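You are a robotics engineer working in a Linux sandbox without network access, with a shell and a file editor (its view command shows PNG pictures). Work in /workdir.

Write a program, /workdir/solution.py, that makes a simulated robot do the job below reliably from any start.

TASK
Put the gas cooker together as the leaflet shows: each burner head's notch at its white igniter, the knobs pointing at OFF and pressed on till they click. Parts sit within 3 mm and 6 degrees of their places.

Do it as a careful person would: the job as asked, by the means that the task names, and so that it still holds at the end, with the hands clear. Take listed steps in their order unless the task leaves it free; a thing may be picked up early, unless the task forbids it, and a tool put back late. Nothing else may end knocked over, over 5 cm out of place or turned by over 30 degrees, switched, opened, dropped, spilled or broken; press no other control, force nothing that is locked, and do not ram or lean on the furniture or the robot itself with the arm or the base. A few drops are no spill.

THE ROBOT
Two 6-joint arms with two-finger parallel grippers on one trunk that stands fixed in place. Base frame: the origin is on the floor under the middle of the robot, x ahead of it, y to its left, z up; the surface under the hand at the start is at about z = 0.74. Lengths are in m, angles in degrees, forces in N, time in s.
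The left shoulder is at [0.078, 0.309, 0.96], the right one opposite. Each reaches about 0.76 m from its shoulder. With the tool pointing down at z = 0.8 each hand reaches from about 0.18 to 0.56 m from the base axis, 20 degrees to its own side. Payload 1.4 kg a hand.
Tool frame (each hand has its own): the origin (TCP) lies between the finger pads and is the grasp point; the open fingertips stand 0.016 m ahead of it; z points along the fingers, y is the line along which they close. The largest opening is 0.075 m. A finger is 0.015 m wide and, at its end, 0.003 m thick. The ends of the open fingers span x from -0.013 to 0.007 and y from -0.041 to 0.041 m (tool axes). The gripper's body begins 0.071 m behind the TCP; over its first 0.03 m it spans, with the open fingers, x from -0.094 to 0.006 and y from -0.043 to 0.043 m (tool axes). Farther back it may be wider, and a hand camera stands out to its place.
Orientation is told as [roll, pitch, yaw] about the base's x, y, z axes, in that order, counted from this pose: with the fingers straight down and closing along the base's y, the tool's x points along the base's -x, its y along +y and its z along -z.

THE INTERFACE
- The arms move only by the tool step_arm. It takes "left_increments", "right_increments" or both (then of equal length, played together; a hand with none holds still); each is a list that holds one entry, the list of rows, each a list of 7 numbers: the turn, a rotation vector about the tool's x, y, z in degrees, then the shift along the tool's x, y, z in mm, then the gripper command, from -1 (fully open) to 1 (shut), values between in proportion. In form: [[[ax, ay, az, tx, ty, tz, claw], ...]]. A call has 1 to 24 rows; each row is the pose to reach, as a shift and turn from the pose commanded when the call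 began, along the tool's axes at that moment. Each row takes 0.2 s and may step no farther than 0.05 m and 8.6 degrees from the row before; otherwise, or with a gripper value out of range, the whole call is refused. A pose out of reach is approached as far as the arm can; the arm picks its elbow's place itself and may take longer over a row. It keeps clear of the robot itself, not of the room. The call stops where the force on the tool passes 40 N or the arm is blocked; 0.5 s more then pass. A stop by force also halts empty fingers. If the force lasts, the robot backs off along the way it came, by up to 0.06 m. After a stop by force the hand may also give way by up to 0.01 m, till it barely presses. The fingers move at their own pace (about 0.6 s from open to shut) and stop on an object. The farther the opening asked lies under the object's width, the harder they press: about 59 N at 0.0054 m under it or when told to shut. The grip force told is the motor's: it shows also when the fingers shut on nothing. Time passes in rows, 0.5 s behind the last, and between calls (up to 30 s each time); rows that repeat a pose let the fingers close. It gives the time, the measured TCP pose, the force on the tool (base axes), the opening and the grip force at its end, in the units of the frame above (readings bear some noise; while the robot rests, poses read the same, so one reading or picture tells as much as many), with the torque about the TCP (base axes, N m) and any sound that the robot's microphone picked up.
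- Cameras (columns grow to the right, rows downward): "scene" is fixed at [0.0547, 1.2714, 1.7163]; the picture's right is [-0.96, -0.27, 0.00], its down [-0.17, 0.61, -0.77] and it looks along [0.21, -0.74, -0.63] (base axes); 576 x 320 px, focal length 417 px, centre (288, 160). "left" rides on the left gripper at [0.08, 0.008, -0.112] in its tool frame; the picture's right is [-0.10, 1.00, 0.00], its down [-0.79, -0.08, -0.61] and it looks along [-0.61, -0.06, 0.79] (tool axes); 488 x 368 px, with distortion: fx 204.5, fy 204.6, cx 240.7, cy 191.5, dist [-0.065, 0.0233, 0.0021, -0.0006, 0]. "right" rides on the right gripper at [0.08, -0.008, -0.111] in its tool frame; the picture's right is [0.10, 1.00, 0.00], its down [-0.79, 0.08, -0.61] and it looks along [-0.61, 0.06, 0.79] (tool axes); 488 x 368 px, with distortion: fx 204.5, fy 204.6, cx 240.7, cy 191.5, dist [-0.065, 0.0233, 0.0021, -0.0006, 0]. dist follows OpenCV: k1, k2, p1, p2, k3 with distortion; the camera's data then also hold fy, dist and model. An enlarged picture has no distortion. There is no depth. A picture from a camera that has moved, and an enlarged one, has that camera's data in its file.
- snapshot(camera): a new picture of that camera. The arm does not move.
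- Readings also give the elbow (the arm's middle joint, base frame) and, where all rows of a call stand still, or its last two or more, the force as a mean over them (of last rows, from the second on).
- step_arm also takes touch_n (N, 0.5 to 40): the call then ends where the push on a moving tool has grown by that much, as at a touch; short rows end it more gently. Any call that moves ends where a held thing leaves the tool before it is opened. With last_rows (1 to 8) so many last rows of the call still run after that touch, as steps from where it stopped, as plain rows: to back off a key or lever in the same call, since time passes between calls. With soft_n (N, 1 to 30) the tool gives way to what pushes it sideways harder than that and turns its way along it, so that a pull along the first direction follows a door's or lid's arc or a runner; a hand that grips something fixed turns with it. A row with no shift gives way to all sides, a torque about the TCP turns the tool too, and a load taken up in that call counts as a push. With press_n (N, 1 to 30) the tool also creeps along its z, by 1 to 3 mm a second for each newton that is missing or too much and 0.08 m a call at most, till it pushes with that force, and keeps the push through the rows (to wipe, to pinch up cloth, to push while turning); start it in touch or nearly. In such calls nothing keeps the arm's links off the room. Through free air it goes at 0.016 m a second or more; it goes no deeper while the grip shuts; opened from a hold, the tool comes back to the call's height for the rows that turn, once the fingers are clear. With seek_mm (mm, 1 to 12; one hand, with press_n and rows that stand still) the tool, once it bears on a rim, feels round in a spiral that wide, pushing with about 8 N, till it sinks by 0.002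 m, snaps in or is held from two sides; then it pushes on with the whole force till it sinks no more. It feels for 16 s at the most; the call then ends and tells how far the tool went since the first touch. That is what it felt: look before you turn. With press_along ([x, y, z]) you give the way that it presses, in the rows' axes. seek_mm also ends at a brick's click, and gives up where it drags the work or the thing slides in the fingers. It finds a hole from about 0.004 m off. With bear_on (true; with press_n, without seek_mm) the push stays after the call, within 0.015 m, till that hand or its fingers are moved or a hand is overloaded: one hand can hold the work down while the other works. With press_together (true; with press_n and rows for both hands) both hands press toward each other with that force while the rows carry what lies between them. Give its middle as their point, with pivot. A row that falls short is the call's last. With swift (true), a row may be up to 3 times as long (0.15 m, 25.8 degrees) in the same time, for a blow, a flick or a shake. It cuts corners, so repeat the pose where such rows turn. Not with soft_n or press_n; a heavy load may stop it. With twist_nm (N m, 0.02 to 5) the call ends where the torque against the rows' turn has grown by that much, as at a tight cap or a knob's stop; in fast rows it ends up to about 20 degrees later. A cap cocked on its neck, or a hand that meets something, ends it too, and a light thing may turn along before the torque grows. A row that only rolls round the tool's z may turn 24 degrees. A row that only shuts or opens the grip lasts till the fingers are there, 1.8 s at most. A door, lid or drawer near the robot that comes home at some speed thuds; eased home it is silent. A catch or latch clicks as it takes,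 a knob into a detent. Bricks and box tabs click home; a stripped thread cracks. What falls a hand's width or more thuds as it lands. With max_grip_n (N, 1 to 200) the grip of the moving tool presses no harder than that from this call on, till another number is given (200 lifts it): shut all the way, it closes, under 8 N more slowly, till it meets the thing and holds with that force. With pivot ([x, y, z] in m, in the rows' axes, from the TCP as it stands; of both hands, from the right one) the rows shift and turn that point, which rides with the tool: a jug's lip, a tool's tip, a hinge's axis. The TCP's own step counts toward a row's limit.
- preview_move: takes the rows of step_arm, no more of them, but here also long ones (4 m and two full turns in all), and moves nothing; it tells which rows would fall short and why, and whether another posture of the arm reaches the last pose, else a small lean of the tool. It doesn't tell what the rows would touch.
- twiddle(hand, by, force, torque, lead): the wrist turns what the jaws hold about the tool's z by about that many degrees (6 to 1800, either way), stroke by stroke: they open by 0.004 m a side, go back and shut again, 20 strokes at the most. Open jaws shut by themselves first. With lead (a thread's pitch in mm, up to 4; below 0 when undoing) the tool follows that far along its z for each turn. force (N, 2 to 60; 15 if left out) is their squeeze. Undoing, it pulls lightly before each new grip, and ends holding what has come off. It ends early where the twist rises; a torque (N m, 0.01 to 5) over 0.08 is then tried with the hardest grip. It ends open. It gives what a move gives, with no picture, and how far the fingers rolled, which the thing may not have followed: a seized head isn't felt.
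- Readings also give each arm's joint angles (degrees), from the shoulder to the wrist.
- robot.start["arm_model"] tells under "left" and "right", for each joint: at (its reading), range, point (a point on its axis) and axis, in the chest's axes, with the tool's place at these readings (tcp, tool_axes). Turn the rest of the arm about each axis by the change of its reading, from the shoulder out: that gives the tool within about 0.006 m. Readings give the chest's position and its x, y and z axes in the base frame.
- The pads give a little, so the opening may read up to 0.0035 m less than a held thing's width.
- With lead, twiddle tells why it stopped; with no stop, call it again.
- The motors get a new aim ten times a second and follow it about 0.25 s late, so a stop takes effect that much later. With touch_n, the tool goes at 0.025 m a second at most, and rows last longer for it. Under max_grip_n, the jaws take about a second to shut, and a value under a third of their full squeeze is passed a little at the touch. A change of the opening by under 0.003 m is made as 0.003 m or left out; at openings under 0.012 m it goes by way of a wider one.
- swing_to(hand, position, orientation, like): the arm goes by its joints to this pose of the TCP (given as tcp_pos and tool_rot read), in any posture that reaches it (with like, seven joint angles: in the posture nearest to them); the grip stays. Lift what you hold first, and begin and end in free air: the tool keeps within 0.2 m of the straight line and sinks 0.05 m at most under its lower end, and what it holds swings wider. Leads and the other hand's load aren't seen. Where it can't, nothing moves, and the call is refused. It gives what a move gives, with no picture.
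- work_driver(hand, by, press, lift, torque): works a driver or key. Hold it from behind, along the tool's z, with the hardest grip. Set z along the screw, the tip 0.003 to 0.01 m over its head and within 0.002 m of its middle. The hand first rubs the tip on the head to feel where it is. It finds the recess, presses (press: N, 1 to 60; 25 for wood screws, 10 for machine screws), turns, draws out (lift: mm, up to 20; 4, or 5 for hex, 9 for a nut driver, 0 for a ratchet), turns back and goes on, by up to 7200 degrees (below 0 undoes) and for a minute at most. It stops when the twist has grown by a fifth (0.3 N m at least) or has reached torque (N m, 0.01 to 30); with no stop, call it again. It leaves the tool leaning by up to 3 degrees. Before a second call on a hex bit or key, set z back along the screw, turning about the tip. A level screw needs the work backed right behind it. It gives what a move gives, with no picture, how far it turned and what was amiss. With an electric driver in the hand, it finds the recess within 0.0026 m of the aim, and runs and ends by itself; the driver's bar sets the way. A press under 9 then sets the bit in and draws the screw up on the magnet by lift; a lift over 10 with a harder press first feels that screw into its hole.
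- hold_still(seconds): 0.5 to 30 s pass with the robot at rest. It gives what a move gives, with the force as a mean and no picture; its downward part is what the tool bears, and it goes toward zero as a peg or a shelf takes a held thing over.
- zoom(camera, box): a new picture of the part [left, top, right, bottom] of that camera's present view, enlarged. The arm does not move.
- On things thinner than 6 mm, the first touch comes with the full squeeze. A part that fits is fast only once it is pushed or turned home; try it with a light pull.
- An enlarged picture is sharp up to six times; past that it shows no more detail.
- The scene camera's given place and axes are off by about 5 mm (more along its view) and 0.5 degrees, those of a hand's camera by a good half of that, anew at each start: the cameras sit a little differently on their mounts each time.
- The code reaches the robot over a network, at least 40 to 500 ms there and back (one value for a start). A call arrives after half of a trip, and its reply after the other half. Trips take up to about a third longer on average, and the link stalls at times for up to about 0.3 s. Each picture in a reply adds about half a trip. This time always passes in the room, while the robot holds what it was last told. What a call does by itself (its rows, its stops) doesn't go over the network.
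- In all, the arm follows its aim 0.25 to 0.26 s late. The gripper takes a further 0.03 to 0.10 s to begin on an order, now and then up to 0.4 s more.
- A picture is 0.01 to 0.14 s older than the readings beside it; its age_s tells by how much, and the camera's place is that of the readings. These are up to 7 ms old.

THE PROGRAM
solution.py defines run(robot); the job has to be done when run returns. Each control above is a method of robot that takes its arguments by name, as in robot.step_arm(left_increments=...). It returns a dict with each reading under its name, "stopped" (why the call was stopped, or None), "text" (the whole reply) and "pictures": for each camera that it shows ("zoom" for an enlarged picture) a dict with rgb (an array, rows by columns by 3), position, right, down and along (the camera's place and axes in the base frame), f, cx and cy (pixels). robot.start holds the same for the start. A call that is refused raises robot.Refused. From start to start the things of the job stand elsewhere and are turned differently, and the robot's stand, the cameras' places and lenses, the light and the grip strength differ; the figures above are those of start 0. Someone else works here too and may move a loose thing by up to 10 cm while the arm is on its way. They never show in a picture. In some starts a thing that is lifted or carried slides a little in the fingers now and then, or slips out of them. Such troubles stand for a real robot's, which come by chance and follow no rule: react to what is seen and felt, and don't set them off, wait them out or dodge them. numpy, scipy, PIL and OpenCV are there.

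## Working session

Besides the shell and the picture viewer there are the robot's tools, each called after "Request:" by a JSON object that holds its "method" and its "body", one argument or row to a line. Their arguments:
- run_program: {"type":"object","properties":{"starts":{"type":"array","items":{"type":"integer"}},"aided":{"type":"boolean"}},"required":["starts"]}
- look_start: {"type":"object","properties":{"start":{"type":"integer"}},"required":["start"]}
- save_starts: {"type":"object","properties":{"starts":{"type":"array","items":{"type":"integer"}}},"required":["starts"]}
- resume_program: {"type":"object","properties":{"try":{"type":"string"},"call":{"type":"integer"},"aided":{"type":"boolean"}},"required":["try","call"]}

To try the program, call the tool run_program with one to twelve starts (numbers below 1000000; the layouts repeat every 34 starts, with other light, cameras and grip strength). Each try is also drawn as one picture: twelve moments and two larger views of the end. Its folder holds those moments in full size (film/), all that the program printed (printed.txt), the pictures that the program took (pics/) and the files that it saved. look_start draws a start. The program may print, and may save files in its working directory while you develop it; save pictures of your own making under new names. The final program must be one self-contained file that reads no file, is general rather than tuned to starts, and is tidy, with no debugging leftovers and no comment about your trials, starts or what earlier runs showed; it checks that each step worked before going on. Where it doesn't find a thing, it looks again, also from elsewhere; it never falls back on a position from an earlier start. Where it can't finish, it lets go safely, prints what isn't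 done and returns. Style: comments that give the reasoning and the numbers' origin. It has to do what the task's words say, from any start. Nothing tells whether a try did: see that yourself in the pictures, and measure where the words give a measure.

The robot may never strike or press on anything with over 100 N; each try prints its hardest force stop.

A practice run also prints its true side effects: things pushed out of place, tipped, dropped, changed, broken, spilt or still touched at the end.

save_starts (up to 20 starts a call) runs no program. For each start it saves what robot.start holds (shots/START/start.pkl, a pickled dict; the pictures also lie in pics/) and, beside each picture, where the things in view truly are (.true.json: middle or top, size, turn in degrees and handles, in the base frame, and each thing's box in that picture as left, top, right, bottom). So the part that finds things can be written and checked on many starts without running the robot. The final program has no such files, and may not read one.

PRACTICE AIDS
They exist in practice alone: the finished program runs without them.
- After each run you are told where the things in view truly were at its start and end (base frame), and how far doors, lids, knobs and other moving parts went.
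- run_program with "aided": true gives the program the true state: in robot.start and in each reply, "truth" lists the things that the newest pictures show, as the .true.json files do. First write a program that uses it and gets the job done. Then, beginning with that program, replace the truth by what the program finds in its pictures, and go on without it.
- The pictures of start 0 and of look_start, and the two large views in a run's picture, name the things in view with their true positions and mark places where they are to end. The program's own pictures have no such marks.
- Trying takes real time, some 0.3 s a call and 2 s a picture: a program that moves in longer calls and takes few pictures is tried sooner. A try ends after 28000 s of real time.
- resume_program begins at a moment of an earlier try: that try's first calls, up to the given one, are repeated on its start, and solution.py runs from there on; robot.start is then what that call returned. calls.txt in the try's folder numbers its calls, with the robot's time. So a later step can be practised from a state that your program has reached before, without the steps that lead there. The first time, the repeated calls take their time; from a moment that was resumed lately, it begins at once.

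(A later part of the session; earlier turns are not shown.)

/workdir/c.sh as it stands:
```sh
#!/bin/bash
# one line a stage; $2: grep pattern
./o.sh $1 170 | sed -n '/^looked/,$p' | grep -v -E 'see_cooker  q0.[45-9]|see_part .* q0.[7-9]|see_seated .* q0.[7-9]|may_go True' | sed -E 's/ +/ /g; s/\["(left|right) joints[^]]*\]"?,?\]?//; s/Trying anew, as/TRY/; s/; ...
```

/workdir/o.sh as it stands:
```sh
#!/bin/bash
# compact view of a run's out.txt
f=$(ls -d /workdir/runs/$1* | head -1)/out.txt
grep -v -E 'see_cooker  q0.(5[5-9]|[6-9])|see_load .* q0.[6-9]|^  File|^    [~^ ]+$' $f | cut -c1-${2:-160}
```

Request:
{"method": "run_program", "body": {
  "starts": [46,42,37,57,44,38,47,59,40,58,53,54]
}}

```text
start 46: the program ran to its end; ended at 602 s after 465 calls; force stops 0; side effects: none; picture: runs/031_start46/film.png
truly, at the start (base frame, m): gas cooker middle [0.425, 0.282, 0.786], turned 88.0 degrees; burner tray middle [0.26, 0.655, 0.747], turned 16.0 degrees; large burner head middle [0.226, 0.023, 0.753], turned -3.0 degrees; brass flame ring middle [0.209, 0.116, 0.747], turned -88.0 degrees; large burner cap middle [0.23, 0.402, 0.747], turned -96.0 degrees; pan support middle [0.44, 0.61, 0.77], turned -175.0 degrees; burner tray middle [0.312, -0.182, 0.747], turned -115.0 degrees; small burner head middle [0.214, 0.518, 0.753], turned -57.0 degrees; small burner cap middle [0.23, 0.185, 0.747], turned -88.0 degrees; pan support middle [0.563, -0.062, 0.77], turned -3.0 degrees; control knob middle [0.215, 0.25, 0.75], turned -116.0 degrees; control knob middle [0.244, 0.324, 0.75], turned -50.0 degrees; cooker leaflet middle [0.707, 0.246, 0.873], turned -87.0 degrees
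truly, at the end (base frame, m): gas cooker middle [0.425, 0.282, 0.786], turned 88.0 degrees; burner tray middle [0.391, 0.374, 0.809], turned -33.0 degrees; large burner head middle [0.386, 0.17, 0.823], turned 88.0 degrees; brass flame ring middle [0.386, 0.171, 0.837], turned 16.0 degrees; large burner cap middle [0.386, 0.171, 0.846], turned -128.0 degrees; pan support middle [0.391, 0.373, 0.832], turned 178.0 degrees; burner tray middle [0.385, 0.17, 0.809], turned 4.0 degrees; small burner head middle [0.391, 0.374, 0.823], turned 89.0 degrees; small burner cap middle [0.391, 0.374, 0.837], turned 21.0 degrees; pan support middle [0.384, 0.168, 0.832], turned -2.0 degrees; control knob middle [0.513, 0.222, 0.816], turned 89.0 degrees; control knob middle [0.516, 0.314, 0.816], turned 88.0 degrees
Trying anew, as a move ended early: out of reach.
Trying anew, as the robot's body is in the way.
Trying anew, as a move ended early: out of reach.
The cooker is put together.
real 1078s

start 42: the program ran to its end; ended at 582 s after 480 calls; force stops 0; side effects: none; picture: runs/031_start42/film.png
truly, at the start (base frame, m): gas cooker middle [0.444, 0.101, 0.786], turned 96.0 degrees; burner tray middle [0.357, 0.627, 0.747], turned 168.0 degrees; large burner head middle [0.186, -0.036, 0.753], turned -88.0 degrees; brass flame ring middle [0.233, 0.049, 0.747], turned 5.0 degrees; large burner cap middle [0.239, 0.467, 0.747], turned 26.0 degrees; pan support middle [0.605, 0.665, 0.77], turned 84.0 degrees; burner tray middle [0.229, -0.249, 0.747], turned 84.0 degrees; small burner head middle [0.349, 0.431, 0.753], turned -37.0 degrees; small burner cap middle [0.231, 0.134, 0.747], turned -82.0 degrees; pan support middle [0.43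, -0.263, 0.77], turned -127.0 degrees; control knob middle [0.225, 0.201, 0.75], turned -75.0 degrees; control knob middle [0.231, 0.305, 0.75], turned 103.0 degrees
truly, at the end (base frame, m): gas cooker middle [0.444, 0.101, 0.786], turned 96.0 degrees; burner tray middle [0.398, 0.188, 0.809], turned 95.0 degrees; large burner head middle [0.419, -0.015, 0.823], turned 96.0 degrees; brass flame ring middle [0.419, -0.015, 0.837], turned -58.0 degrees; large burner cap middle [0.419, -0.015, 0.846], turned -87.0 degrees; pan support middle [0.398, 0.189, 0.832], turned 6.0 degrees; burner tray middle [0.419, -0.015, 0.809], turned -138.0 degrees; small burner head middle [0.398, 0.188, 0.823], turned 96.0 degrees; small burner cap middle [0.399, 0.188, 0.837], turned -65.0 degrees; pan support middle [0.418, -0.015, 0.832], turned -84.0 degrees; control knob middle [0.539, 0.053, 0.816], turned 95.0 degrees; control knob middle [0.53, 0.145, 0.816], turned 96.0 degrees
Trying anew, as the robot's body is in the way.
Trying anew, as the robot's body is in the way.
The cooker is put together.
real 1197s

start 37: the program ran to its end; ended at 573 s after 500 calls; force stops 0; side effects: none; picture: runs/031_start37/film.png
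truly, at the start (base frame, m): gas cooker middle [0.594, 0.104, 0.786], turned -90.0 degrees; burner tray middle [0.412, 0.508, 0.747], turned -174.0 degrees; large burner head middle [0.56, -0.171, 0.753], turned -3.0 degrees; brass flame ring middle [0.416, -0.051, 0.747], turned 7.0 degrees; large burner cap middle [0.388, 0.242, 0.747], turned -85.0 degrees; pan support middle [0.623, 0.478, 0.77], turned 46.0 degrees; burner tray middle [0.395, -0.37, 0.747], turned -4.0 degrees; small burner head middle [0.366, 0.366, 0.753], turned -74.0 degrees; small burner cap middle [0.409, 0.033, 0.747], turned -91.0 degrees; pan support middle [0.575, -0.391, 0.77], turned -13.0 degrees; control knob middle [0.411, 0.099, 0.75], turned -115.0 degrees; control knob middle [0.404, 0.173, 0.75], turned 92.0 degrees
truly, at the end (base frame, m): gas cooker middle [0.594, 0.104, 0.786], turned -90.0 degrees; burner tray middle [0.629, 0.217, 0.809], turned 138.0 degrees; large burner head middle [0.629, 0.217, 0.823], turned -89.0 degrees; brass flame ring middle [0.63, 0.217, 0.837], turned 27.0 degrees; large burner cap middle [0.629, 0.218, 0.846], turned -84.0 degrees; pan support middle [0.629, 0.218, 0.832], turned 0.0 degrees; burner tray middle [0.63, 0.013, 0.809], turned 116.0 degrees; small burner head middle [0.631, 0.013, 0.823], turned -89.0 degrees; small burner cap middle [0.631, 0.012, 0.837], turned -79.0 degrees; pan support middle [0.629, 0.012, 0.832], turned 91.0 degrees; control knob middle [0.504, 0.069, 0.816], turned -90.0 degrees; control knob middle [0.504, 0.161, 0.816], turned -91.0 degrees
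Trying anew, as the pan support is not seen in the fingers.
The cooker is put together.
real 1098s

start 57: the program ran to its end; ended at 1216 s after 732 calls; force stops 0; side effects: none; picture: runs/031_start57/film.png
truly, at the start (base frame, m): gas cooker middle [0.432, 0.121, 0.786], turned -86.0 degrees; burner tray middle [0.375, 0.484, 0.747], turned -24.0 degrees; large burner head middle [0.238, -0.085, 0.753], turned -26.0 degrees; brass flame ring middle [0.431, -0.218, 0.747], turned -46.0 degrees; large burner cap middle [0.238, 0.265, 0.747], turned -83.0 degrees; pan support middle [0.59, 0.509, 0.77], turned -60.0 degrees; burner tray middle [0.293, -0.257, 0.747], turned -85.0 degrees; small burner head middle [0.207, 0.371, 0.753], turned -36.0 degrees; small burner cap middle [0.239, 0.023, 0.747], turned -177.0 degrees; pan support middle [0.474, -0.371, 0.77], turned -18.0 degrees; control knob middle [0.25, 0.145, 0.75], turned -128.0 degrees; control knob middle [0.186, 0.183, 0.75], turned 121.0 degrees
truly, at the end (base frame, m): gas cooker middle [0.432, 0.121, 0.786], turned -86.0 degrees; burner tray middle [0.46, 0.237, 0.809], turned -47.0 degrees; pan support middle [0.458, 0.238, 0.832], turned -85.0 degrees; burner tray middle [0.475, 0.033, 0.809], turned 43.0 degrees; small burner head middle [0.476, 0.032, 0.823], turned -85.0 degrees; small burner cap middle [0.476, 0.032, 0.837], turned -141.0 degrees; pan support middle [0.474, 0.033, 0.832], turned 4.0 degrees; control knob middle [0.338, 0.171, 0.816], turned -87.0 degrees; control knob middle [0.186, 0.183, 0.75], turned 121.0 degrees
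Trying anew, as the fingers missed the knob.
Trying anew, as something keeps the hand from the knob.
Stopped, as a step fails again and again.
Not put on: knob
real 2158s

start 44: the program ran to its end; ended at 710 s after 503 calls; force stops 1, the hardest at 42 N; side effects: none; picture: runs/031_start44/film.png
truly, at the start (base frame, m): gas cooker middle [0.431, 0.091, 0.786], turned -91.0 degrees; burner tray middle [0.255, 0.505, 0.747], turned -89.0 degrees; large burner head middle [0.245, -0.079, 0.753], turned -94.0 degrees; brass flame ring middle [0.234, 0.031, 0.747], turned 165.0 degrees; large burner cap middle [0.232, 0.252, 0.747], turned -89.0 degrees; pan support middle [0.451, 0.46, 0.77], turned 160.0 degrees; burner tray middle [0.29, -0.269, 0.747], turned 172.0 degrees; small burner head middle [0.215, 0.358, 0.753], turned -66.0 degrees; small burner cap middle [0.426, -0.176, 0.747], turned 160.0 degrees; pan support middle [0.514, -0.33, 0.77], turned 48.0 degrees; control knob middle [0.197, 0.108, 0.75], turned -71.0 degrees; control knob middle [0.233, 0.173, 0.75], turned -140.0 degrees
truly, at the end (base frame, m): gas cooker middle [0.431, 0.091, 0.786], turned -91.0 degrees; burner tray middle [0.468, 0.203, 0.809], turned 170.0 degrees; large burner head middle [0.468, 0.203, 0.823], turned -91.0 degrees; brass flame ring middle [0.468, 0.204, 0.837], turned -87.0 degrees; large burner cap middle [0.232, 0.252, 0.747], turned -89.0 degrees; pan support middle [0.486, 0.387, 0.77], turned 160.0 degrees; burner tray middle [0.465, 0.0, 0.809], turned -59.0 degrees; small burner head middle [0.465, 0.0, 0.823], turned -91.0 degrees; small burner cap middle [0.426, -0.176, 0.747], turned 160.0 degrees; pan support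 middle [0.514, -0.33, 0.77], turned 48.0 degrees; control knob middle [0.197, 0.108, 0.75], turned -71.0 degrees; control knob middle [0.233, 0.173, 0.75], turned -140.0 degrees
Trying anew, as something keeps the hand from the large cap.
Trying anew, as a move ended early: stopped in row 4 (left hand): the force on the tool passed its limit at 42
Trying anew, as the arm fell short.
Stopped, as a step fails again and again.
Not put on: large cap, small cap, pan support, pan support, knob, knob
real 1271s

start 38: the program ran to its end; ended at 450 s after 420 calls; force stops 0; side effects: none; picture: runs/031_start38/film.png
truly, at the start (base frame, m): gas cooker middle [0.454, 0.295, 0.786], turned -102.0 degrees; burner tray middle [0.242, 0.664, 0.747], turned 87.0 degrees; large burner head middle [0.273, -0.035, 0.753], turned 135.0 degrees; brass flame ring middle [0.221, 0.066, 0.747], turned -65.0 degrees; large burner cap middle [0.221, 0.402, 0.747], turned 8.0 degrees; pan support middle [0.52, 0.687, 0.77], turned -43.0 degrees; burner tray middle [0.31, -0.244, 0.747], turned 94.0 degrees; small burner head middle [0.24, 0.541, 0.753], turned -40.0 degrees; small burner cap middle [0.228, 0.176, 0.747], turned -91.0 degrees; pan support middle [0.548, -0.061, 0.77], turned 173.0 degrees; control knob middle [0.239, 0.251, 0.75], turned -90.0 degrees; control knob middle [0.229, 0.324, 0.75], turned -70.0 degrees
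truly, at the end (base frame, m): gas cooker middle [0.454, 0.295, 0.786], turned -102.0 degrees; burner tray middle [0.512, 0.397, 0.809], turned 35.0 degrees; large burner head middle [0.513, 0.397, 0.823], turned -102.0 degrees; brass flame ring middle [0.512, 0.397, 0.837], turned -98.0 degrees; large burner cap middle [0.512, 0.397, 0.846], turned -125.0 degrees; pan support middle [0.511, 0.397, 0.832], turned -12.0 degrees; burner tray middle [0.469, 0.198, 0.809], turned -139.0 degrees; small burner head middle [0.47, 0.198, 0.823], turned -102.0 degrees; small burner cap middle [0.471, 0.198, 0.837], turned -103.0 degrees; pan support middle [0.468, 0.199, 0.832], turned 168.0 degrees; control knob middle [0.358, 0.279, 0.816], turned -103.0 degrees; control knob middle [0.378, 0.369, 0.816], turned -103.0 degrees
The cooker is put together.
real 900s

start 47: the program ran to its end; ended at 685 s after 459 calls; force stops 0; side effects: none; picture: runs/031_start47/film.png
truly, at the start (base frame, m): gas cooker middle [0.571, 0.238, 0.786], turned 85.0 degrees; burner tray middle [0.486, 0.699, 0.747], turned 91.0 degrees; large burner head middle [0.342, -0.009, 0.753], turned -136.0 degrees; brass flame ring middle [0.349, 0.118, 0.747], turned -94.0 degrees; large burner cap middle [0.37, 0.466, 0.747], turned -52.0 degrees; pan support middle [0.755, 0.572, 0.77], turned 95.0 degrees; burner tray middle [0.473, -0.175, 0.747], turned 16.0 degrees; small burner head middle [0.325, 0.573, 0.753], turned -178.0 degrees; small burner cap middle [0.327, 0.19, 0.747], turned -90.0 degrees; pan support middle [0.675, -0.171, 0.77], turned -29.0 degrees; control knob middle [0.308, 0.259, 0.75], turned -36.0 degrees; control knob middle [0.374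, 0.354, 0.75], turned -88.0 degrees
truly, at the end (base frame, m): gas cooker middle [0.571, 0.238, 0.786], turned 85.0 degrees; burner tray middle [0.542, 0.331, 0.809], turned 46.0 degrees; large burner head middle [0.525, 0.128, 0.823], turned 86.0 degrees; brass flame ring middle [0.525, 0.127, 0.837], turned -84.0 degrees; large burner cap middle [0.524, 0.127, 0.846], turned -106.0 degrees; pan support middle [0.54, 0.33, 0.832], turned 86.0 degrees; burner tray middle [0.525, 0.127, 0.809], turned 40.0 degrees; small burner head middle [0.543, 0.332, 0.823], turned 87.0 degrees; small burner cap middle [0.543, 0.331, 0.837], turned -72.0 degrees; pan support middle [0.524, 0.126, 0.832], turned -5.0 degrees; control knob middle [0.656, 0.173, 0.816], turned 85.0 degrees; control knob middle [0.664, 0.265, 0.816], turned 86.0 degrees
The cooker is put together.
real 1429s

start 59: the program ran to its end; ended at 659 s after 539 calls; force stops 0; side effects: none; picture: runs/031_start59/film.png
truly, at the start (base frame, m): gas cooker middle [0.587, 0.233, 0.786], turned 93.0 degrees; burner tray middle [0.512, 0.581, 0.747], turned -121.0 degrees; large burner head middle [0.401, -0.135, 0.753], turned 0.0 degrees; brass flame ring middle [0.445, -0.046, 0.747], turned -88.0 degrees; large burner cap middle [0.356, 0.349, 0.747], turned -80.0 degrees; pan support middle [0.716, 0.569, 0.77], turned 69.0 degrees; burner tray middle [0.477, -0.309, 0.747], turned 177.0 degrees; small burner head middle [0.363, 0.461, 0.753], turned 133.0 degrees; small burner cap middle [0.385, 0.063, 0.747], turned -48.0 degrees; pan support middle [0.651, -0.193, 0.77], turned 179.0 degrees; control knob middle [0.38, 0.153, 0.75], turned -102.0 degrees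; control knob middle [0.361, 0.243, 0.75], turned -47.0 degrees
truly, at the end (base frame, m): gas cooker middle [0.587, 0.233, 0.786], turned 93.0 degrees; burner tray middle [0.546, 0.322, 0.809], turned -144.0 degrees; large burner head middle [0.556, 0.118, 0.823], turned 98.0 degrees; brass flame ring middle [0.556, 0.118, 0.837], turned -72.0 degrees; large burner cap middle [0.555, 0.118, 0.846], turned -115.0 degrees; pan support middle [0.545, 0.323, 0.832], turned 2.0 degrees; burner tray middle [0.556, 0.118, 0.809], turned -148.0 degrees; small burner head middle [0.547, 0.322, 0.823], turned 93.0 degrees; small burner cap middle [0.547, 0.322, 0.837], turned -3.0 degrees; pan support middle [0.554, 0.116, 0.832], turned -178.0 degrees; control knob middle [0.675, 0.272, 0.816], turned 92.0 degrees; control knob middle [0.68, 0.18, 0.816], turned 92.0 degrees
The cooker is put together.
real 1777s

start 40: the program ran to its end; ended at 735 s after 524 calls; force stops 0; side effects: none; picture: runs/031_start40/film.png
truly, at the start (base frame, m): gas cooker middle [0.613, 0.252, 0.786], turned -88.0 degrees; burner tray middle [0.445, 0.635, 0.747], turned 126.0 degrees; large burner head middle [0.427, -0.035, 0.753], turned 49.0 degrees; brass flame ring middle [0.411, 0.069, 0.747], turned -88.0 degrees; large burner cap middle [0.375, 0.371, 0.747], turned -68.0 degrees; pan support middle [0.657, 0.62, 0.77], turned -149.0 degrees; burner tray middle [0.466, -0.239, 0.747], turned 129.0 degrees; small burner head middle [0.379, 0.451, 0.753], turned 174.0 degrees; small burner cap middle [0.349, 0.139, 0.747], turned -87.0 degrees; pan support middle [0.707, -0.186, 0.77], turned -21.0 degrees; control knob middle [0.421, 0.168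, 0.75], turned -107.0 degrees; control knob middle [0.384, 0.228, 0.75], turned -15.0 degrees
truly, at the end (base frame, m): gas cooker middle [0.613, 0.252, 0.786], turned -88.0 degrees; burner tray middle [0.644, 0.366, 0.809], turned 91.0 degrees; large burner head middle [0.645, 0.366, 0.823], turned -88.0 degrees; brass flame ring middle [0.645, 0.366, 0.837], turned -55.0 degrees; large burner cap middle [0.644, 0.366, 0.846], turned -75.0 degrees; pan support middle [0.643, 0.365, 0.832], turned -88.0 degrees; burner tray middle [0.651, 0.162, 0.809], turned -173.0 degrees; small burner head middle [0.652, 0.162, 0.823], turned -87.0 degrees; small burner cap middle [0.652, 0.162, 0.837], turned -72.0 degrees; pan support middle [0.65, 0.16, 0.832], turned 2.0 degrees; control knob middle [0.524, 0.214, 0.816], turned -88.0 degrees; control knob middle [0.521, 0.306, 0.816], turned -89.0 degrees
The cooker is put together.
real 1524s

start 58: the program ran to its end; ended at 558 s after 515 calls; force stops 0; side effects: none; picture: runs/031_start58/film.png
truly, at the start (base frame, m): gas cooker middle [0.544, 0.281, 0.786], turned -86.0 degrees; burner tray middle [0.416, 0.664, 0.747], turned -9.0 degrees; large burner head middle [0.53, -0.026, 0.753], turned 110.0 degrees; brass flame ring middle [0.315, 0.128, 0.747], turned -92.0 degrees; large burner cap middle [0.331, 0.407, 0.747], turned -91.0 degrees; pan support middle [0.714, 0.682, 0.77], turned -95.0 degrees; burner tray middle [0.4, -0.144, 0.747], turned 85.0 degrees; small burner head middle [0.354, 0.522, 0.753], turned 13.0 degrees; small burner cap middle [0.305, 0.017, 0.747], turned -139.0 degrees; pan support middle [0.601, -0.198, 0.77], turned 80.0 degrees; control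 knob middle [0.326, 0.249, 0.75], turned 111.0 degrees; control knob middle [0.335, 0.312, 0.75], turned -71.0 degrees
truly, at the end (base frame, m): gas cooker middle [0.544, 0.281, 0.786], turned -86.0 degrees; burner tray middle [0.572, 0.395, 0.809], turned -45.0 degrees; large burner head middle [0.572, 0.396, 0.823], turned -87.0 degrees; brass flame ring middle [0.572, 0.396, 0.837], turned -39.0 degrees; large burner cap middle [0.572, 0.396, 0.846], turned -96.0 degrees; pan support middle [0.573, 0.395, 0.832], turned -86.0 degrees; burner tray middle [0.585, 0.193, 0.809], turned 100.0 degrees; small burner head middle [0.585, 0.193, 0.823], turned -89.0 degrees; small burner cap middle [0.585, 0.193, 0.837], turned -101.0 degrees; pan support middle [0.585, 0.194, 0.832], turned 94.0 degrees; control knob middle [0.456, 0.24, 0.816], turned -86.0 degrees; control knob middle [0.451, 0.332, 0.816], turned -87.0 degrees
Trying anew, as a move ended early: stopped in row 1 (left hand): the held thing left the tool; the commanded 
The cooker is put together.
real 1224s

start 53: the program ran to its end; ended at 577 s after 471 calls; force stops 0; side effects: none; picture: runs/031_start53/film.png
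truly, at the start (base frame, m): gas cooker middle [0.472, 0.112, 0.786], turned -92.0 degrees; burner tray middle [0.3, 0.614, 0.747], turned -148.0 degrees; large burner head middle [0.29, -0.074, 0.753], turned -17.0 degrees; brass flame ring middle [0.26, 0.047, 0.747], turned -74.0 degrees; large burner cap middle [0.533, 0.45, 0.747], turned 175.0 degrees; pan support middle [0.498, 0.643, 0.77], turned 166.0 degrees; burner tray middle [0.369, -0.223, 0.747], turned 72.0 degrees; small burner head middle [0.337, 0.438, 0.753], turned 76.0 degrees; small burner cap middle [0.284, 0.13, 0.747], turned -103.0 degrees; pan support middle [0.595, -0.231, 0.77], turned 5.0 degrees; control knob middle [0.272, 0.205, 0.75], turned -132.0 degrees; control knob middle [0.294, 0.368, 0.75], turned -80.0 degrees
truly, at the end (base frame, m): gas cooker middle [0.472, 0.112, 0.786], turned -92.0 degrees; burner tray middle [0.511, 0.224, 0.809], turned 152.0 degrees; large burner head middle [0.511, 0.224, 0.823], turned -92.0 degrees; brass flame ring middle [0.511, 0.225, 0.837], turned 54.0 degrees; large burner cap middle [0.511, 0.225, 0.846], turned 143.0 degrees; pan support middle [0.51, 0.225, 0.832], turned 88.0 degrees; burner tray middle [0.505, 0.02, 0.809], turned 118.0 degrees; small burner head middle [0.505, 0.021, 0.823], turned -92.0 degrees; small burner cap middle [0.505, 0.021, 0.837], turned -64.0 degrees; pan support middle [0.504, 0.019, 0.832], turned -2.0 degrees; control knob middle [0.381, 0.08, 0.816], turned -93.0 degrees; control knob middle [0.384, 0.172, 0.816], turned -92.0 degrees
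The cooker is put together.
real 1218s

start 54: the program ran to its end; ended at 527 s after 453 calls; force stops 0; side effects: none; picture: runs/031_start54/film.png
truly, at the start (base frame, m): gas cooker middle [0.517, 0.189, 0.786], turned -90.0 degrees; burner tray middle [0.326, 0.657, 0.747], turned -157.0 degrees; large burner head middle [0.33, -0.041, 0.753], turned -123.0 degrees; brass flame ring middle [0.327, 0.065, 0.747], turned -90.0 degrees; large burner cap middle [0.339, 0.368, 0.747], turned -78.0 degrees; pan support middle [0.518, 0.591, 0.77], turned -169.0 degrees; burner tray middle [0.363, -0.215, 0.747], turned -92.0 degrees; small burner head middle [0.339, 0.456, 0.753], turned -150.0 degrees; small burner cap middle [0.327, 0.14, 0.747], turned -90.0 degrees; pan support middle [0.61, -0.158, 0.77], turned 41.0 degrees; control knob middle [0.34, 0.206, 0.75], turned -164.0 degrees; control knob middle [0.338, 0.274, 0.75], turned 142.0 degrees
truly, at the end (base frame, m): gas cooker middle [0.517, 0.189, 0.786], turned -90.0 degrees; burner tray middle [0.552, 0.302, 0.809], turned 154.0 degrees; large burner head middle [0.552, 0.302, 0.823], turned -90.0 degrees; brass flame ring middle [0.552, 0.302, 0.837], turned -81.0 degrees; large burner cap middle [0.552, 0.302, 0.846], turned -88.0 degrees; pan support middle [0.551, 0.302, 0.832], turned -180.0 degrees; burner tray middle [0.552, 0.098, 0.809], turned 9.0 degrees; small burner head middle [0.552, 0.098, 0.823], turned -90.0 degrees; small burner cap middle [0.553, 0.098, 0.837], turned -80.0 degrees; pan support middle [0.553, 0.098, 0.832], turned 90.0 degrees; control knob middle [0.427, 0.154, 0.816], turned -90.0 degrees; control knob middle [0.427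, 0.246, 0.816], turned -90.0 degrees
The cooker is put together.
real 1131s
```

```bash
cd /workdir; cp main.py tmp/main_v31.py; cp -r src tmp/src_v31; ./c.sh 031_start44 "cap|INSP|tile|support" 520 | head -40
```

```text
INSPECT t=315 SEATED large head [0.0 0.2 0.0|0.2 -0.2 0.2] SEATED tray [0.0 0.0 0.0|-0.2 -0.0 -0.0] SEATED tray [-0.1 0.1 0.0|-0.5 -0.2 -0.0]
large cap left cost 3.6 lean 25 span 58 from [0.224, 0.253, 0.74] t=396 lag [-0.92 3.46 -0.41 -4.15 -0.71 -0.95] q [ 16.2 22.5 145.6 26.4 21.8 -49.1] lag [-1.12 3.36 0.69 -4.05 -1.85 -1.25] q [ 16.4 22.6 145.6 26.3 21.7 -48.8] lag [-1.12 3.36 0.69 -4.05 -2.05 -1.35] q [ 16.4 22.6 145.6 26.3 21.9 -48.7] TRY something keeps the hand from the large cap.
INSPECT t=409 SEATED flame ring [0.2 -0.1 0.0|-0.2 0.0 0.0] SEATED small head [-0.1 0.0 0.0|0.1 -0.2 -0.0] SEATED tray [0.2 -0.0 0.0|-0.3 -0.1 -0.0] SEATED tray [0.1 0.0 0.0|-0.4 -0.4 -0.0]
large cap left cost 6.4 lean 25 span 58 from [0.223, 0.249, 0.74] t=425 lag [-1.05 3.61 -0.1 -3.72 -1.37 -1.02] q [ 16.2 22.3 146. 25.7 21.9 -49.1] lag [-1.15 3.51 0.5 -3.82 -1.89 -1.02] q [ 16.3 22.4 145.9 25.8 21.8 -49.1] lag [-1.25 3.51 0.5 -3.82 -1.99 -1.22] q [ 16.4 22.4 145.9 25.8 21.9 -48.9] TRY something keeps the hand from the large cap.
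INSPECT t=441 SEATED flame ring [0.1 -0.0 0.0|-0.2 0.1 -0.0] SEATED small head [-0.1 0.1 0.0|0.2 -0.2 -0.1] SEATED tray [0.2 -0.0 0.0|-0.3 -0.1 -0.0] SEATED tray [0.0 0.2 0.0|-0.2 -0.3 -0.0]
large cap left cost 9.3 lean 25 span 58 from [0.222, 0.248, 0.74] t=455 lag [-0.62 3.74 -0.2 -4.77 -0.85 -1.25] q [ 15.7 22.2 145.4 26.8 20.8 -49.1] lag [-0.92 3.54 0.68 -4.67 -1.45 -1.55] q [ 16. 22.4 145.5 26.7 21.4 -48.8] lag [-1.02 3.54 0.58 -4.57 -1.65 -1.55] q [ 16.1 22.4 145.6 26.6 21.6 -48.8] lag [-1.12 1.4 0.57 -2.52 -1.65 -1.45] q [ 16.2 22.2 145.5 27. 21.6 -48.9] TRY something keeps the hand from the large cap.
INSPECT t=471 SEATED flame ring [0.1 -0.0 0.0|-0.3 0.0 0.0] SEATED small head [0.6 0.6 0.0|0.2 -0.1 -6.3] SEATED small head [0.6 0.7 0.0|0.4 -0.0 -6.2] 242_see_seated small head q0.66 k0.88 [0.7 0.6 -0.1|0.3 -0.3 -6.1] SEATED small head [0.7 0.6 0.0|0.3 -0.3 -6.1] SEATED tray [0.2 -0.0 0.0|-0.3 -0.1 -0.0] SEATED tray [0.2 0.2 0.0|-0.5 -0.3 -0.0]
INSPECT t=566 SEATED flame ring [0.1 -0.1 0.0|-0.2 0.1 -0.0] SEATED tray [0.1 -0.0 0.0|-0.3 -0.1 -0.0] SEATED tray [0.1 0.1 0.0|-0.4 -0.3 -0.0]
large cap left cost 3.6 lean 25 span 58 from [0.224, 0.248, 0.74] t=622 lag [-0.9 3.42 0.31 -3.41 -0.72 -0.99] q [ 16. 22.2 146. 25.6 21.3 -49.3] lag [-0.9 3.42 0.31 -3.41 -1.46 -1.09] q [ 16. 22.2 146. 25.6 21.4 -49.2] lag [-1. 3.42 0.41 -3.51 -1.46 -1.19] q [ 16.1 22.2 145.9 25.7 21.4 -49.1] TRY something keeps the hand from the large cap.
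INSPECT t=638 SEATED flame ring [0.1 -0.1 0.0|-0.2 0.1 0.0] SEATED small head [-0.1 -0.1 0.0|0.2 -0.2 -0.1] SEATED tray [0.2 -0.0 0.0|-0.3 -0.1 -0.0] SEATED tray [0.1 -0.0 0.0|-0.3 -0.4 -0.0]
large cap left cost 6.4 lean 25 span 58 from [0.223, 0.248, 0.74] t=654 lag [-1.24 3.44 0.39 -3.78 -1.18 -1.12] q [ 16.6 22.7 145.7 26. 22.3 -48.9] lag [-1.34 3.34 0.39 -3.88 -2.35 -1.22] q [ 16.7 22.8 145.7 26.1 22.2 -48.8] lag [-1.34 3.34 0.39 -3.88 -2.35 -1.22] q [ 16.7 22.8 145.7 26.1 22.2 -48.8] TRY something keeps the hand from the large cap.
INSPECT t=670 SEATED flame ring [0.1 -0.0 0.0|-0.2 0.1 -0.0] SEATED small head [-0.0 -0.0 0.0|0.2 -0.2 -0.0] SEATED tray [0.2 -0.0 0.0|-0.3 -0.0 -0.0] SEATED tray [0.1 0.1 0.0|-0.2 -0.4 -0.0]
large cap left cost 9.4 lean 25 span 58 from [0.223, 0.249, 0.74] t=686 lag [-0.75 3.33 0.46 -3.49 -1.18 -1.37] q [ 16.2 19.9 145.3 28.7 21.7 -48.5] !! 699.0 stopped in row 4 (left hand): the force on the tool passed its limit at 42 N (the readings are from after the stop) TRY stopped in row 4 (left hand): the force on the tool passed its limit at 42 N (the readings are from after the stop)
large cap left cost 12.5 lean 25 span 58 from [0.223, 0.249, 0.74] t=699 lag [-0.72 3.36 0.75 -4.08 -2.22 -0.85] q [ 17. 20.4 145.2 28.6 22.7 -48.5] 'stops so far: 1, TRY the arm fell short.
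Stopped, as a step fails again and again. Not put on: large cap, small cap, pan support, pan support, knob, knob real 1271s
```

```bash
cd /workdir; ./c.sh 031_start57 "knob|INSP|tile" 420 | head -50; echo; ./c.sh 031_start59 "large head" 1200
```

```text
knob left cost 7.9 lean 12 span 34 from [0.184, 0.188, 0.74] via [0.32 0.47] t=388 274_see_part knob q0.00 k0.00 [0.0 0.0 0.0|0.0 0.0 0.0] NOT THERE 
tile left [0.18 0.19 0.74] knob:0.17@0.19,0.19,0.74 knob:0.17@0.25,0.16,0.74 2 cpu 5 TRUE [] id knob [0.19 0.19 0.74] 285 knob:0.89/0.00/t1 290 knob:0.58/0.52/t34 291 knob:0.57/0.32/t13 -> None id knob [0.25 0.16 0.74] 304 knob:0.43/0.91/t88 308 knob:0.40/0.92/t89 306 knob:0.31/0.85/t91 -> None 
tile left [0.28 0.31 0.74] knob:0.25@0.18,0.19,0.74 knob:0.25@0.31,0.33,0.74 knob:0.25@0.30,0.31,0.81 knob:0.22@0.33,0.33,0.74 9 cpu 5 TRUE [] id knob [0.18 0.19 0.74] 331 knob:0.92/0.93/t1 323 knob:0.92/0.93/t1 322 knob:0.91/0.92/t0 -> knob [0.184, 0.187, 0.75] tilt 0
knob left cost 7.8 lean 12 span 11 from [0.184, 0.187, 0.74] via [0.32 0.47] t=417 334_see_part knob q0.00 k0.00 [0.0 0.0 0.0|0.0 0.0 0.0] NOT THERE 
tile left [0.18 0.18 0.74] knob:0.18@0.25,0.14,0.74 knob:0.16@0.19,0.19,0.74 2 cpu 5 TRUE [] id knob [0.25 0.14 0.74] 345 knob:0.42/0.92/t89 346 knob:0.42/0.92/t89 348 knob:0.38/0.91/t89 -> None 
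tile left [0.28 0.31 0.74] knob:0.24@0.32,0.33,0.74 knob:0.24@0.18,0.19,0.74 knob:0.23@0.30,0.31,0.81 knob:0.18@0.30,0.33,0.74 10 cpu 5 TRUE [] id knob [0.32 0.33 0.74] 370 knob:1.00/0.00/t92 367 knob:0.99/0.00/t92 366 knob:0.77/0.00/t65 -> None id knob [0.3 0.31 0.81] 389 knob:0.65/0.85/t116 387 knob:0.53/0.05/t68 390 knob:0.44/0.83/t91 -> None id knob [0.3 0.21 0.81] 403 knob:0.46/0.79/t111 405 knob:0.43/0.88/t114 
tile left [0.28 0.03 0.74] knob:0.21@0.25,0.14,0.74 knob:0.18@0.31,0.08,0.81 knob:0.16@0.31,0.17,0.81 knob:0.13@0.31,0.11,0.83 4 cpu 5 TRUE [] id knob [0.25 0.14 0.74] 478 knob:0.45/0.78/t93 476 knob:0.35/0.92/t95 484 knob:0.29/0.46/t21 -> None id knob [0.31 0.08 0.81] 493 knob:0.47/0.00/t66 498 knob:0.44/0.85/t118 495 knob:0.42/0.28/t67 -> None id knob [0.31 0.17 0.81] 515 knob:0.40/0.88/t116 517 knob:0.39/0.00/t67 
tile left [0.48 0.31 0.8 ] knob:0.34@0.62,0.16,0.74 knob:0.30@0.63,0.37,0.74 knob:0.28@0.61,0.36,0.74 knob:0.27@0.63,0.25,0.74 15 cpu 8 TRUE [] id knob [0.54 0.23 0.83] 551 knob:0.53/0.00/t48 555 knob:0.51/0.68/t119 549 knob:0.47/0.00/t47 -> None id knob [0.54 0.2 0.83] 567 knob:0.49/0.00/t47 570 knob:0.49/0.86/t76 569 knob:0.44/0.00/t48 -> None id knob [0.54 0.34 0.83] 593 knob:0.43/0.85/t76 585 knob:0.39/0.00/t49 5
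tile left [0.48 0.03 0.8 ] knob:0.29@0.55,0.11,0.83 knob:0.28@0.69,0.10,0.74 knob:0.27@0.55,0.06,0.83 knob:0.26@0.69,0.04,0.74 27 cpu 10 TRUE [] id knob [0.55 0.11 0.83] 696 knob:0.55/0.00/t48 695 knob:0.51/0.00/t49 697 knob:0.47/0.00/t46 -> None id knob [0.55 0.06 0.83] 713 knob:0.57/0.00/t48 714 knob:0.54/0.00/t48 715 knob:0.51/0.00/t49 -> knob [0.552, 0.062, 0.843] tilt 48
knob left cost 5.9 lean 22 span 34 from [0.544, 0.062, 0.836] tilt 48 ASIDE t=526 723_see_part knob q0.57 k0.87 [8.7 4.8 -13.9|2.1 -0.6 -0.6] 724_see_part knob q0.49 k0.23 [9.1 2.4 -2.7|-3.3 4.5 0.0] NOT THERE 
tile left [0.54 0.07 0.8 ] knob:0.32@0.55,0.12,0.83 knob:0.30@0.56,0.07,0.83 knob:0.30@0.64,0.03,0.74 knob:0.29@0.69,0.03,0.74 49 cpu 10 TRUE [] id knob [0.55 0.12 0.83] 735 knob:0.55/0.00/t51 737 knob:0.54/0.00/t49 736 knob:0.50/0.00/t47 -> None id knob [0.56 0.07 0.83] 755 knob:0.55/0.03/t51 754 knob:0.54/0.00/t49 753 knob:0.47/0.00/t47 -> None id knob [0.64 0.03 0.74] 772 knob:0.53/0.01/t49 774 knob:0.51/0.90/t79 
INSPECT t=551 SEATED pan support [-1.2 0.8 0.0|0.1 -0.3 0.1] SEATED pan support [-0.5 -0.6 0.0|-0.1 0.3 -0.5] SEATED small cap [0.9 -0.4 0.0|-0.0 0.2 0.0] SEATED large cap [-0.3 -1.5 0.0|0.3 0.0 -0.0] SEATED tray [0.2 0.6 0.0|0.2 0.2 0.0] SEATED tray [0.1 0.0 0.0|-0.1 -0.1 -0.0]
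knob left cost 1.2 lean 0 span 34 from [0.247, 0.152, 0.74] t=608 at [0.7 -1.6 0.4|0.3 0.2 0.3] held [1.0 1.0 0.6|0.6 -0.1 1.4] width 32.9 [1.6 0.6 34.0|0.2 0.2 -0.3] [-0.1 0.2 17.7|0.3 0.1 -0.6] [0.8 0.5 7.0|0.1 0.3 0.3] press 4 [0.1 0.2 1.5|0.3 0.1 0.1] press 16 [-0.1 0.1 1.3|0.2 0.1 0.1] press 24 !! 640.0 None 'heard: snap'] SEATED knob [0.2 0.9 0.0|0.0 0.6 -0.1]
knob left cost 6.8 lean 22 span 34 from [0.56, 0.069, 0.828] tilt 50 ASIDE t=645 928_see_part knob q0.60 k0.41 [-6.5 13.8 5.8|1.7 -1.1 -0.4] lag [ 0.31 1.79 -2.5 1.52 -0.52 -0.46] q [-25.4 59.9 30.2 67.5 -7.7 -24.7] 929_see_part knob q0.34 k0.25 [0.8 1.1 -16.4|-0.2 -0.8 -0.0] NOT THERE 
tile left [0.58 0.08 0.74] knob:0.52@0.55,0.12,0.83 knob:0.38@0.55,0.06,0.83 knob:0.34@0.54,0.16,0.83 knob:0.32@0.55,0.09,0.83 24 cpu 10 TRUE [] id knob [0.55 0.12 0.83] 940 knob:0.56/0.00/t48 939 knob:0.54/0.00/t50 938 knob:0.50/0.00/t47 -> knob [0.56, 0.125, 0.838] tilt 48
knob left cost 4.2 lean 22 span 34 from [0.552, 0.124, 0.831] tilt 48 ASIDE t=656 949_see_part knob q0.52 k0.90 [7.8 -2.5 -21.3|3.5 -0.3 -2.4] NOT THERE
knob left cost 5.7 lean 14 span 34 from [0.512, 0.13, 0.826] tilt 55 ASIDE t=676 950_see_part knob q0.63 k0.74 [4.8 20.7 7.5|-1.9 4.5 1.8] NOT THERE
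knob left cost 12.4 lean 14 span 34 from [0.523, 0.11, 0.828] tilt 52 ASIDE t=680 951_see_part knob q0.63 k0.69 [-4.6 1.6 10.5|-1.1 -2.3 0.1] 952_see_part knob q0.54 k0.00 [-5.6 -10.8 -2.2|2.1 4.2 0.0] at [2.4 -0.2 3.5|0.0 0.2 -0.0] release knob [0.532, 0.123, 0.832] tilt 52 lean 14 TRY the fingers missed the knob.
knob left cost 14.4 lean 30 span 34 from [0.532, 0.123, 0.832] tilt 52 ASIDE t=696 953_see_part knob q0.59 k0.38 [1.4 0.4 3.4|1.2 8.3 -0.4] 954_see_part knob q0.44 k0.29 [-0.4 -1.0 -3.5|2.6 5.3 -0.3] NOT THERE 
tile left [0.54 0.12 0.8 ] knob:0.37@0.56,0.09,0.83 knob:0.32@0.55,0.14,0.83 knob:0.32@0.56,0.06,0.83 knob:0.31@0.63,0.11,0.74 59 cpu 9 TRUE [] id knob [0.56 0.09 0.83] 970 knob:0.49/0.87/t77 963 knob:0.48/0.00/t48 967 knob:0.44/0.00/t102 -> None id knob [0.55 0.14 0.83] 980 knob:0.55/0.00/t49 981 knob:0.53/0.00/t51 988 knob:0.50/0.00/t85 -> None id knob [0.56 0.06 0.83] 1003 knob:0.52/0.00/t102 1000 knob:0.45/0.65/t
INSPECT t=706 SEATED pan support [-0.0 0.1 0.0|0.1 -0.2 -0.1] 1029_see_seated pan support q0.45 k0.10 [1.2 0.9 0.1|-0.5 0.5 -0.5] SEATED pan support None 1032_see_seated pan support q0.47 k0.16 [1.3 1.4 0.6|-0.5 0.9 2.6] SEATED pan support None 1035_see_seated pan support q0.45 k0.14 [0.8 1.0 0.2|-0.4 0.6 1.7] SEATED pan support None SEATED small cap [-0.7 -1.1 0.0|-0.2 0.1 -0.0] 1041_see_seated large cap q0.68 k0.00
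tile left [0.48 0.04 0.8 ] pan_support:0.33@0.51,0.08,0.83 pan_support:0.29@0.48,0.04,0.81 pan_support:0.20@0.53,0.11,0.81 pan_support:0.17@0.43,0.04,0.83 5 cpu 10 TRUE id pan support [0.51 0.08 0.83] 1063 pan_support:0.34/0.16/t50 1068 pan_support:0.21/0.15/t42 1064 pan_support:0.18/0.15/t51 -> None id pan support [0.53 0.11 0.81] 1077 pan_support:0.37/0.18/t50 1078 pan_support:0.21/0.14/t50 1081 pan_support:0.18/0.
tile left [0.48 0.03 0.8 ] pan_support:0.32@0.51,0.08,0.83 pan_support:0.30@0.47,0.04,0.81 pan_support:0.20@0.53,0.10,0.81 pan_support:0.17@0.43,0.04,0.83 5 cpu 9 TRUE id pan support [0.51 0.08 0.83] 1121 pan_support:0.37/0.13/t49 1124 pan_support:0.25/0.20/t50 1126 pan_support:0.21/0.16/t43 -> None id pan support [0.53 0.1 0.81] 1135 pan_support:0.34/0.26/t49 1137 pan_support:0.20/0.15/t51 1139 pan_support:0.20/0.12
tile left [0.28 0.03 0.74] pan_support:0.13@0.34,0.03,0.83 1 cpu 6 TRUE [] id pan support [0.34 0.03 0.83] 1179 pan_support:0.15/0.12/t47 1180 pan_support:0.13/0.03/t51 1182 pan_support:0.12/0.10/t50 -> None 
tile left [0.68 0.03 0.74] pan_support:0.45@0.72,0.08,0.74 pan_support:0.35@0.55,0.02,0.83 pan_support:0.28@0.61,0.12,0.74 pan_support:0.27@0.72,0.00,0.74 9 cpu 6 TRUE id pan support [0.55 0.02 0.83] 1195 pan_support:0.19/0.14/t50 1197 pan_support:0.15/0.09/t50 1196 pan_support:0.14/0.13/t51 -> None id pan support [ 0.55 -0.01 0.81] 1209 pan_support:0.17/0.14/t50 1213 pan_support:0.16/0.10/t41 1210 pan_support:0.15/0
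tile left [0.48 0.31 0.8 ] pan_support:0.19@0.53,0.29,0.83 pan_support:0.13@0.52,0.21,0.83 2 cpu 8 TRUE [] id pan support [0.53 0.29 0.83] 1239 pan_support:0.48/0.19/t50 1242 pan_support:0.24/0.22/t40 1246 pan_support:0.24/0.34/t30 -> None id pan support [0.52 0.21 0.83] 1253 pan_support:0.43/0.13/t50 1254 pan_support:0.25/0.21/t49 1260 pan_support:0.25/0.22/t41 -> None 
tile right [ 0.48 -0.25 0.74] 0 cpu 6 TRUE [] 
tile left [0.28 0.31 0.74] 0 cpu 7 TRUE [] 
tile left [0.68 0.31 0.74] pan_support:0.20@0.61,0.29,0.74 pan_support:0.19@0.71,0.26,0.74 pan_support:0.19@0.74,0.37,0.74 pan_support:0.15@0.55,0.22,0.81 5 cpu 8 TRUE id pan support [0.55 0.22 0.81] 1273 pan_support:0.21/0.19/t52 1274 pan_support:0.20/0.15/t51 1275 pan_support:0.13/0.13/t49 -> None 
tile right [ 0.28 -0.25 0.74] 0 cpu 6 TRUE [] 
tile right [ 0.68 -0.25 0.74] pan_support:0.27@0.67,-0.28,0.74 pan_support:0.26@0.67,-0.19,0.74 pan_support:0.14@0.67,-0.36,0.74 3 cpu 7 TRUE [] id pan support [ 0.67 -0.28 0.74] 1291 pan_support:0.37/0.05/t49 1292 pan_support:0.14/0.03/t50 1294 pan_support:0.13/0.05/t42 -> None id pan support [ 0.67 -0.19 0.74] 1305 pan_support:0.34/0.04/t49 1308 pan_support:0.17/0.07/t41 1306 pan_support:0.13/0.06/t51 -> None id pa
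tile left [0.48 0.59 0.74] 0 cpu 6 TRUE [] 
tile left [0.28 0.59 0.74] 0 cpu 7 TRUE [] 
tile left [0.68 0.59 0.74] pan_support:0.22@0.67,0.54,0.74 pan_support:0.18@0.67,0.61,0.74 pan_support:0.13@0.70,0.68,0.74 3 cpu 8 TRUE [] id pan support [0.67 0.54 0.74] 1339 pan_support:0.32/0.03/t43 1341 pan_support:0.17/0.06/t49 1345 pan_support:0.13/0.07/t51 -> None id pan support [0.67 0.61 0.74] 1355 pan_support:0.15/0.05/t49 1353 pan_support:0.12/0.06/t40 1358 pan_support:0.11/0.06/t40 -> None id pan support 
tile left [0.55 0.14 0.8 ] pan_support:0.32@0.53,0.11,0.81 pan_support:0.21@0.54,0.19,0.81 pan_support:0.20@0.52,0.15,0.83 pan_support:0.17@0.53,0.27,0.83 12 cpu 12 TRU id pan support [0.53 0.11 0.81] 1383 pan_support:0.47/0.18/t50 1382 pan_support:0.18/0.34/t0 1388 pan_support:0.18/0.16/t41 -> None id pan support [0.54 0.19 0.81] 1397 pan_support:0.44/0.15/t50 1398 pan_support:0.26/0.13/t52 1405 pan_support:0.17/0.1
tile left [0.55 0.13 0.8 ] pan_support:0.22@0.53,0.11,0.81 pan_support:0.21@0.52,0.15,0.83 pan_support:0.20@0.54,0.19,0.81 pan_support:0.18@0.56,0.02,0.81 11 cpu 12 TRU id pan support [0.53 0.11 0.81] 1525 pan_support:0.49/0.22/t50 1527 pan_support:0.22/0.17/t50 1524 pan_support:0.20/0.39/t0 -> None id pan support [0.52 0.15 0.83] 1539 pan_support:0.54/0.24/t50 1540 pan_support:0.22/0.17/t50 1541 pan_support:0.18/0.1
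INSPECT t=1093 SEATED pan support [-0.2 0.3 0.0|0.0 -0.1 -0.0] SEATED small cap [0.3 -0.3 0.0|-0.1 -0.0 0.0] 1673_see_seated large cap q0.69 k0.00 [-0.1 -0.7 -0.0|0.1 0.1 0.0] SEATED large cap [-0.1 -0.7 0.0|0.1 0.1 0.0] SEATED tray [0.2 0.1 0.0|0.0 0.3 0.0] SEATED tray [0.3 -0.0 0.0|-0.2 0.1 -0.0]
knob left cost 9.0 lean 30 span 34 from [0.609, 0.12, 0.759] tilt 50 ASIDE t=1138 1698_see_part knob q0.66 k0.00 [-12.6 -20.9 4.1|1.2 0.9 -0.3] NOT THERE
knob left cost 16.8 lean 30 span 34 from [0.62, 0.099, 0.753] tilt 51 ASIDE t=1141 1699_see_part knob q0.62 k0.08 [-16.6 -11.5 -0.7|0.1 -0.0 0.3] NOT THERE
knob left cost 17.2 lean 30 span 34 from [0.62, 0.079, 0.751] tilt 51 ASIDE t=1143 1700_see_part knob q0.66 k0.00 [-5.0 -3.9 1.7|1.3 0.8 -0.9] lag [-0.08 -0.12 -2.22 1.06 0.79 0.57] q [-22.5 60.5 38. 48.3 -4.7 -11.4] TRY something keeps the hand from the knob.
INSPECT t=1154 SEATED pan support [-0.3 0.2 0.0|0.1 -0.1 0.1] SEATED pan support [-0.3 -0.1 0.0|-0.1 -0.6 -0.4] SEATED small cap [0.4 -0.6 0.0|0.0 0.0 0.0] SEATED large cap [0.3 -0.6 0.0|0.2 0.2 -0.0] SEATED tray [0.2 0.0 0.0|0.1 0.3 0.0] SEATED tray [-0.2 -0.3 0.0|-0.2 -0.2 -0.0]
knob left cost 21.8 lean 30 span 34 from [0.613, 0.08, 0.746] tilt 48 ASIDE t=1170 1720_see_part knob q0.65 k0.78 [13.2 -8.4 -5.6|1.7 5.9 -1.8] 1721_see_part knob q0.00 k0.00 [0.0 0.0 0.0|0.0 0.0 0.0] NOT THERE 
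tile left [0.63 0.07 0.74] knob:0.44@0.56,0.05,0.83 knob:0.43@0.56,0.07,0.83 knob:0.38@0.63,0.04,0.74 knob:0.35@0.63,0.11,0.74 44 cpu 11 TRUE [] id knob [0.56 0.05 0.83] 1730 knob:0.55/0.00/t50 1739 knob:0.38/0.64/t95 1735 knob:0.35/0.00/t104 -> None id knob [0.63 0.04 0.74] 1749 knob:0.53/0.00/t50 1747 knob:0.50/0.00/t50 1753 knob:0.50/0.89/t77 -> None id knob [0.63 0.11 0.74] 1766 knob:0.56/0.00/t50 1764 knob:0.52/
knob left cost 7.8 lean 22 span 34 from [0.614, 0.154, 0.758] tilt 52 ASIDE t=1180 1791_see_part knob q0.50 k0.69 [-7.8 -18.6 -19.6|0.1 -2.6 -0.1] NOT THERE
knob left cost 7.4 lean 22 span 34 from [0.594, 0.135, 0.752] tilt 49 ASIDE t=1210 1792_see_part knob q0.63 k0.78 [21.0 0.3 4.6|-0.1 0.3 -0.7] NOT THERE
Stopped, as a step fails again and again. Not put on: knob real 2158s

large head left cost 0.5 lean 24 span 57 from [0.399, -0.126, 0.74] t=188 at [-1.3 -0.5 -1.1|-0.1 -0.1 -0.1] lag [ 0.1 -2.23 -0.98 -0.08 0.18 -0.08] q [-51.9 61.9 56.2 39.3 13.8 36.6] held [-0.2 0.6 1.0|-1.1 0.2 0.4] width 56.3 [-0.0 -4.8 35.9|0.3 -0.1 -0.6] [0.0 1.0 16.9|-0.7 -0.1 -0.4] [-2.5 -2.6 15.6|-1.1 0.6 -0.2] rub [0.9 0.8 11.0|0.4 0.1 -0.0] press 4 [1.4 -1.1 0.6|0.6 -0.3 0.1] SEATED large head [1.1 -1.4 0.0|-0.1 0.1 -0.0]
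```

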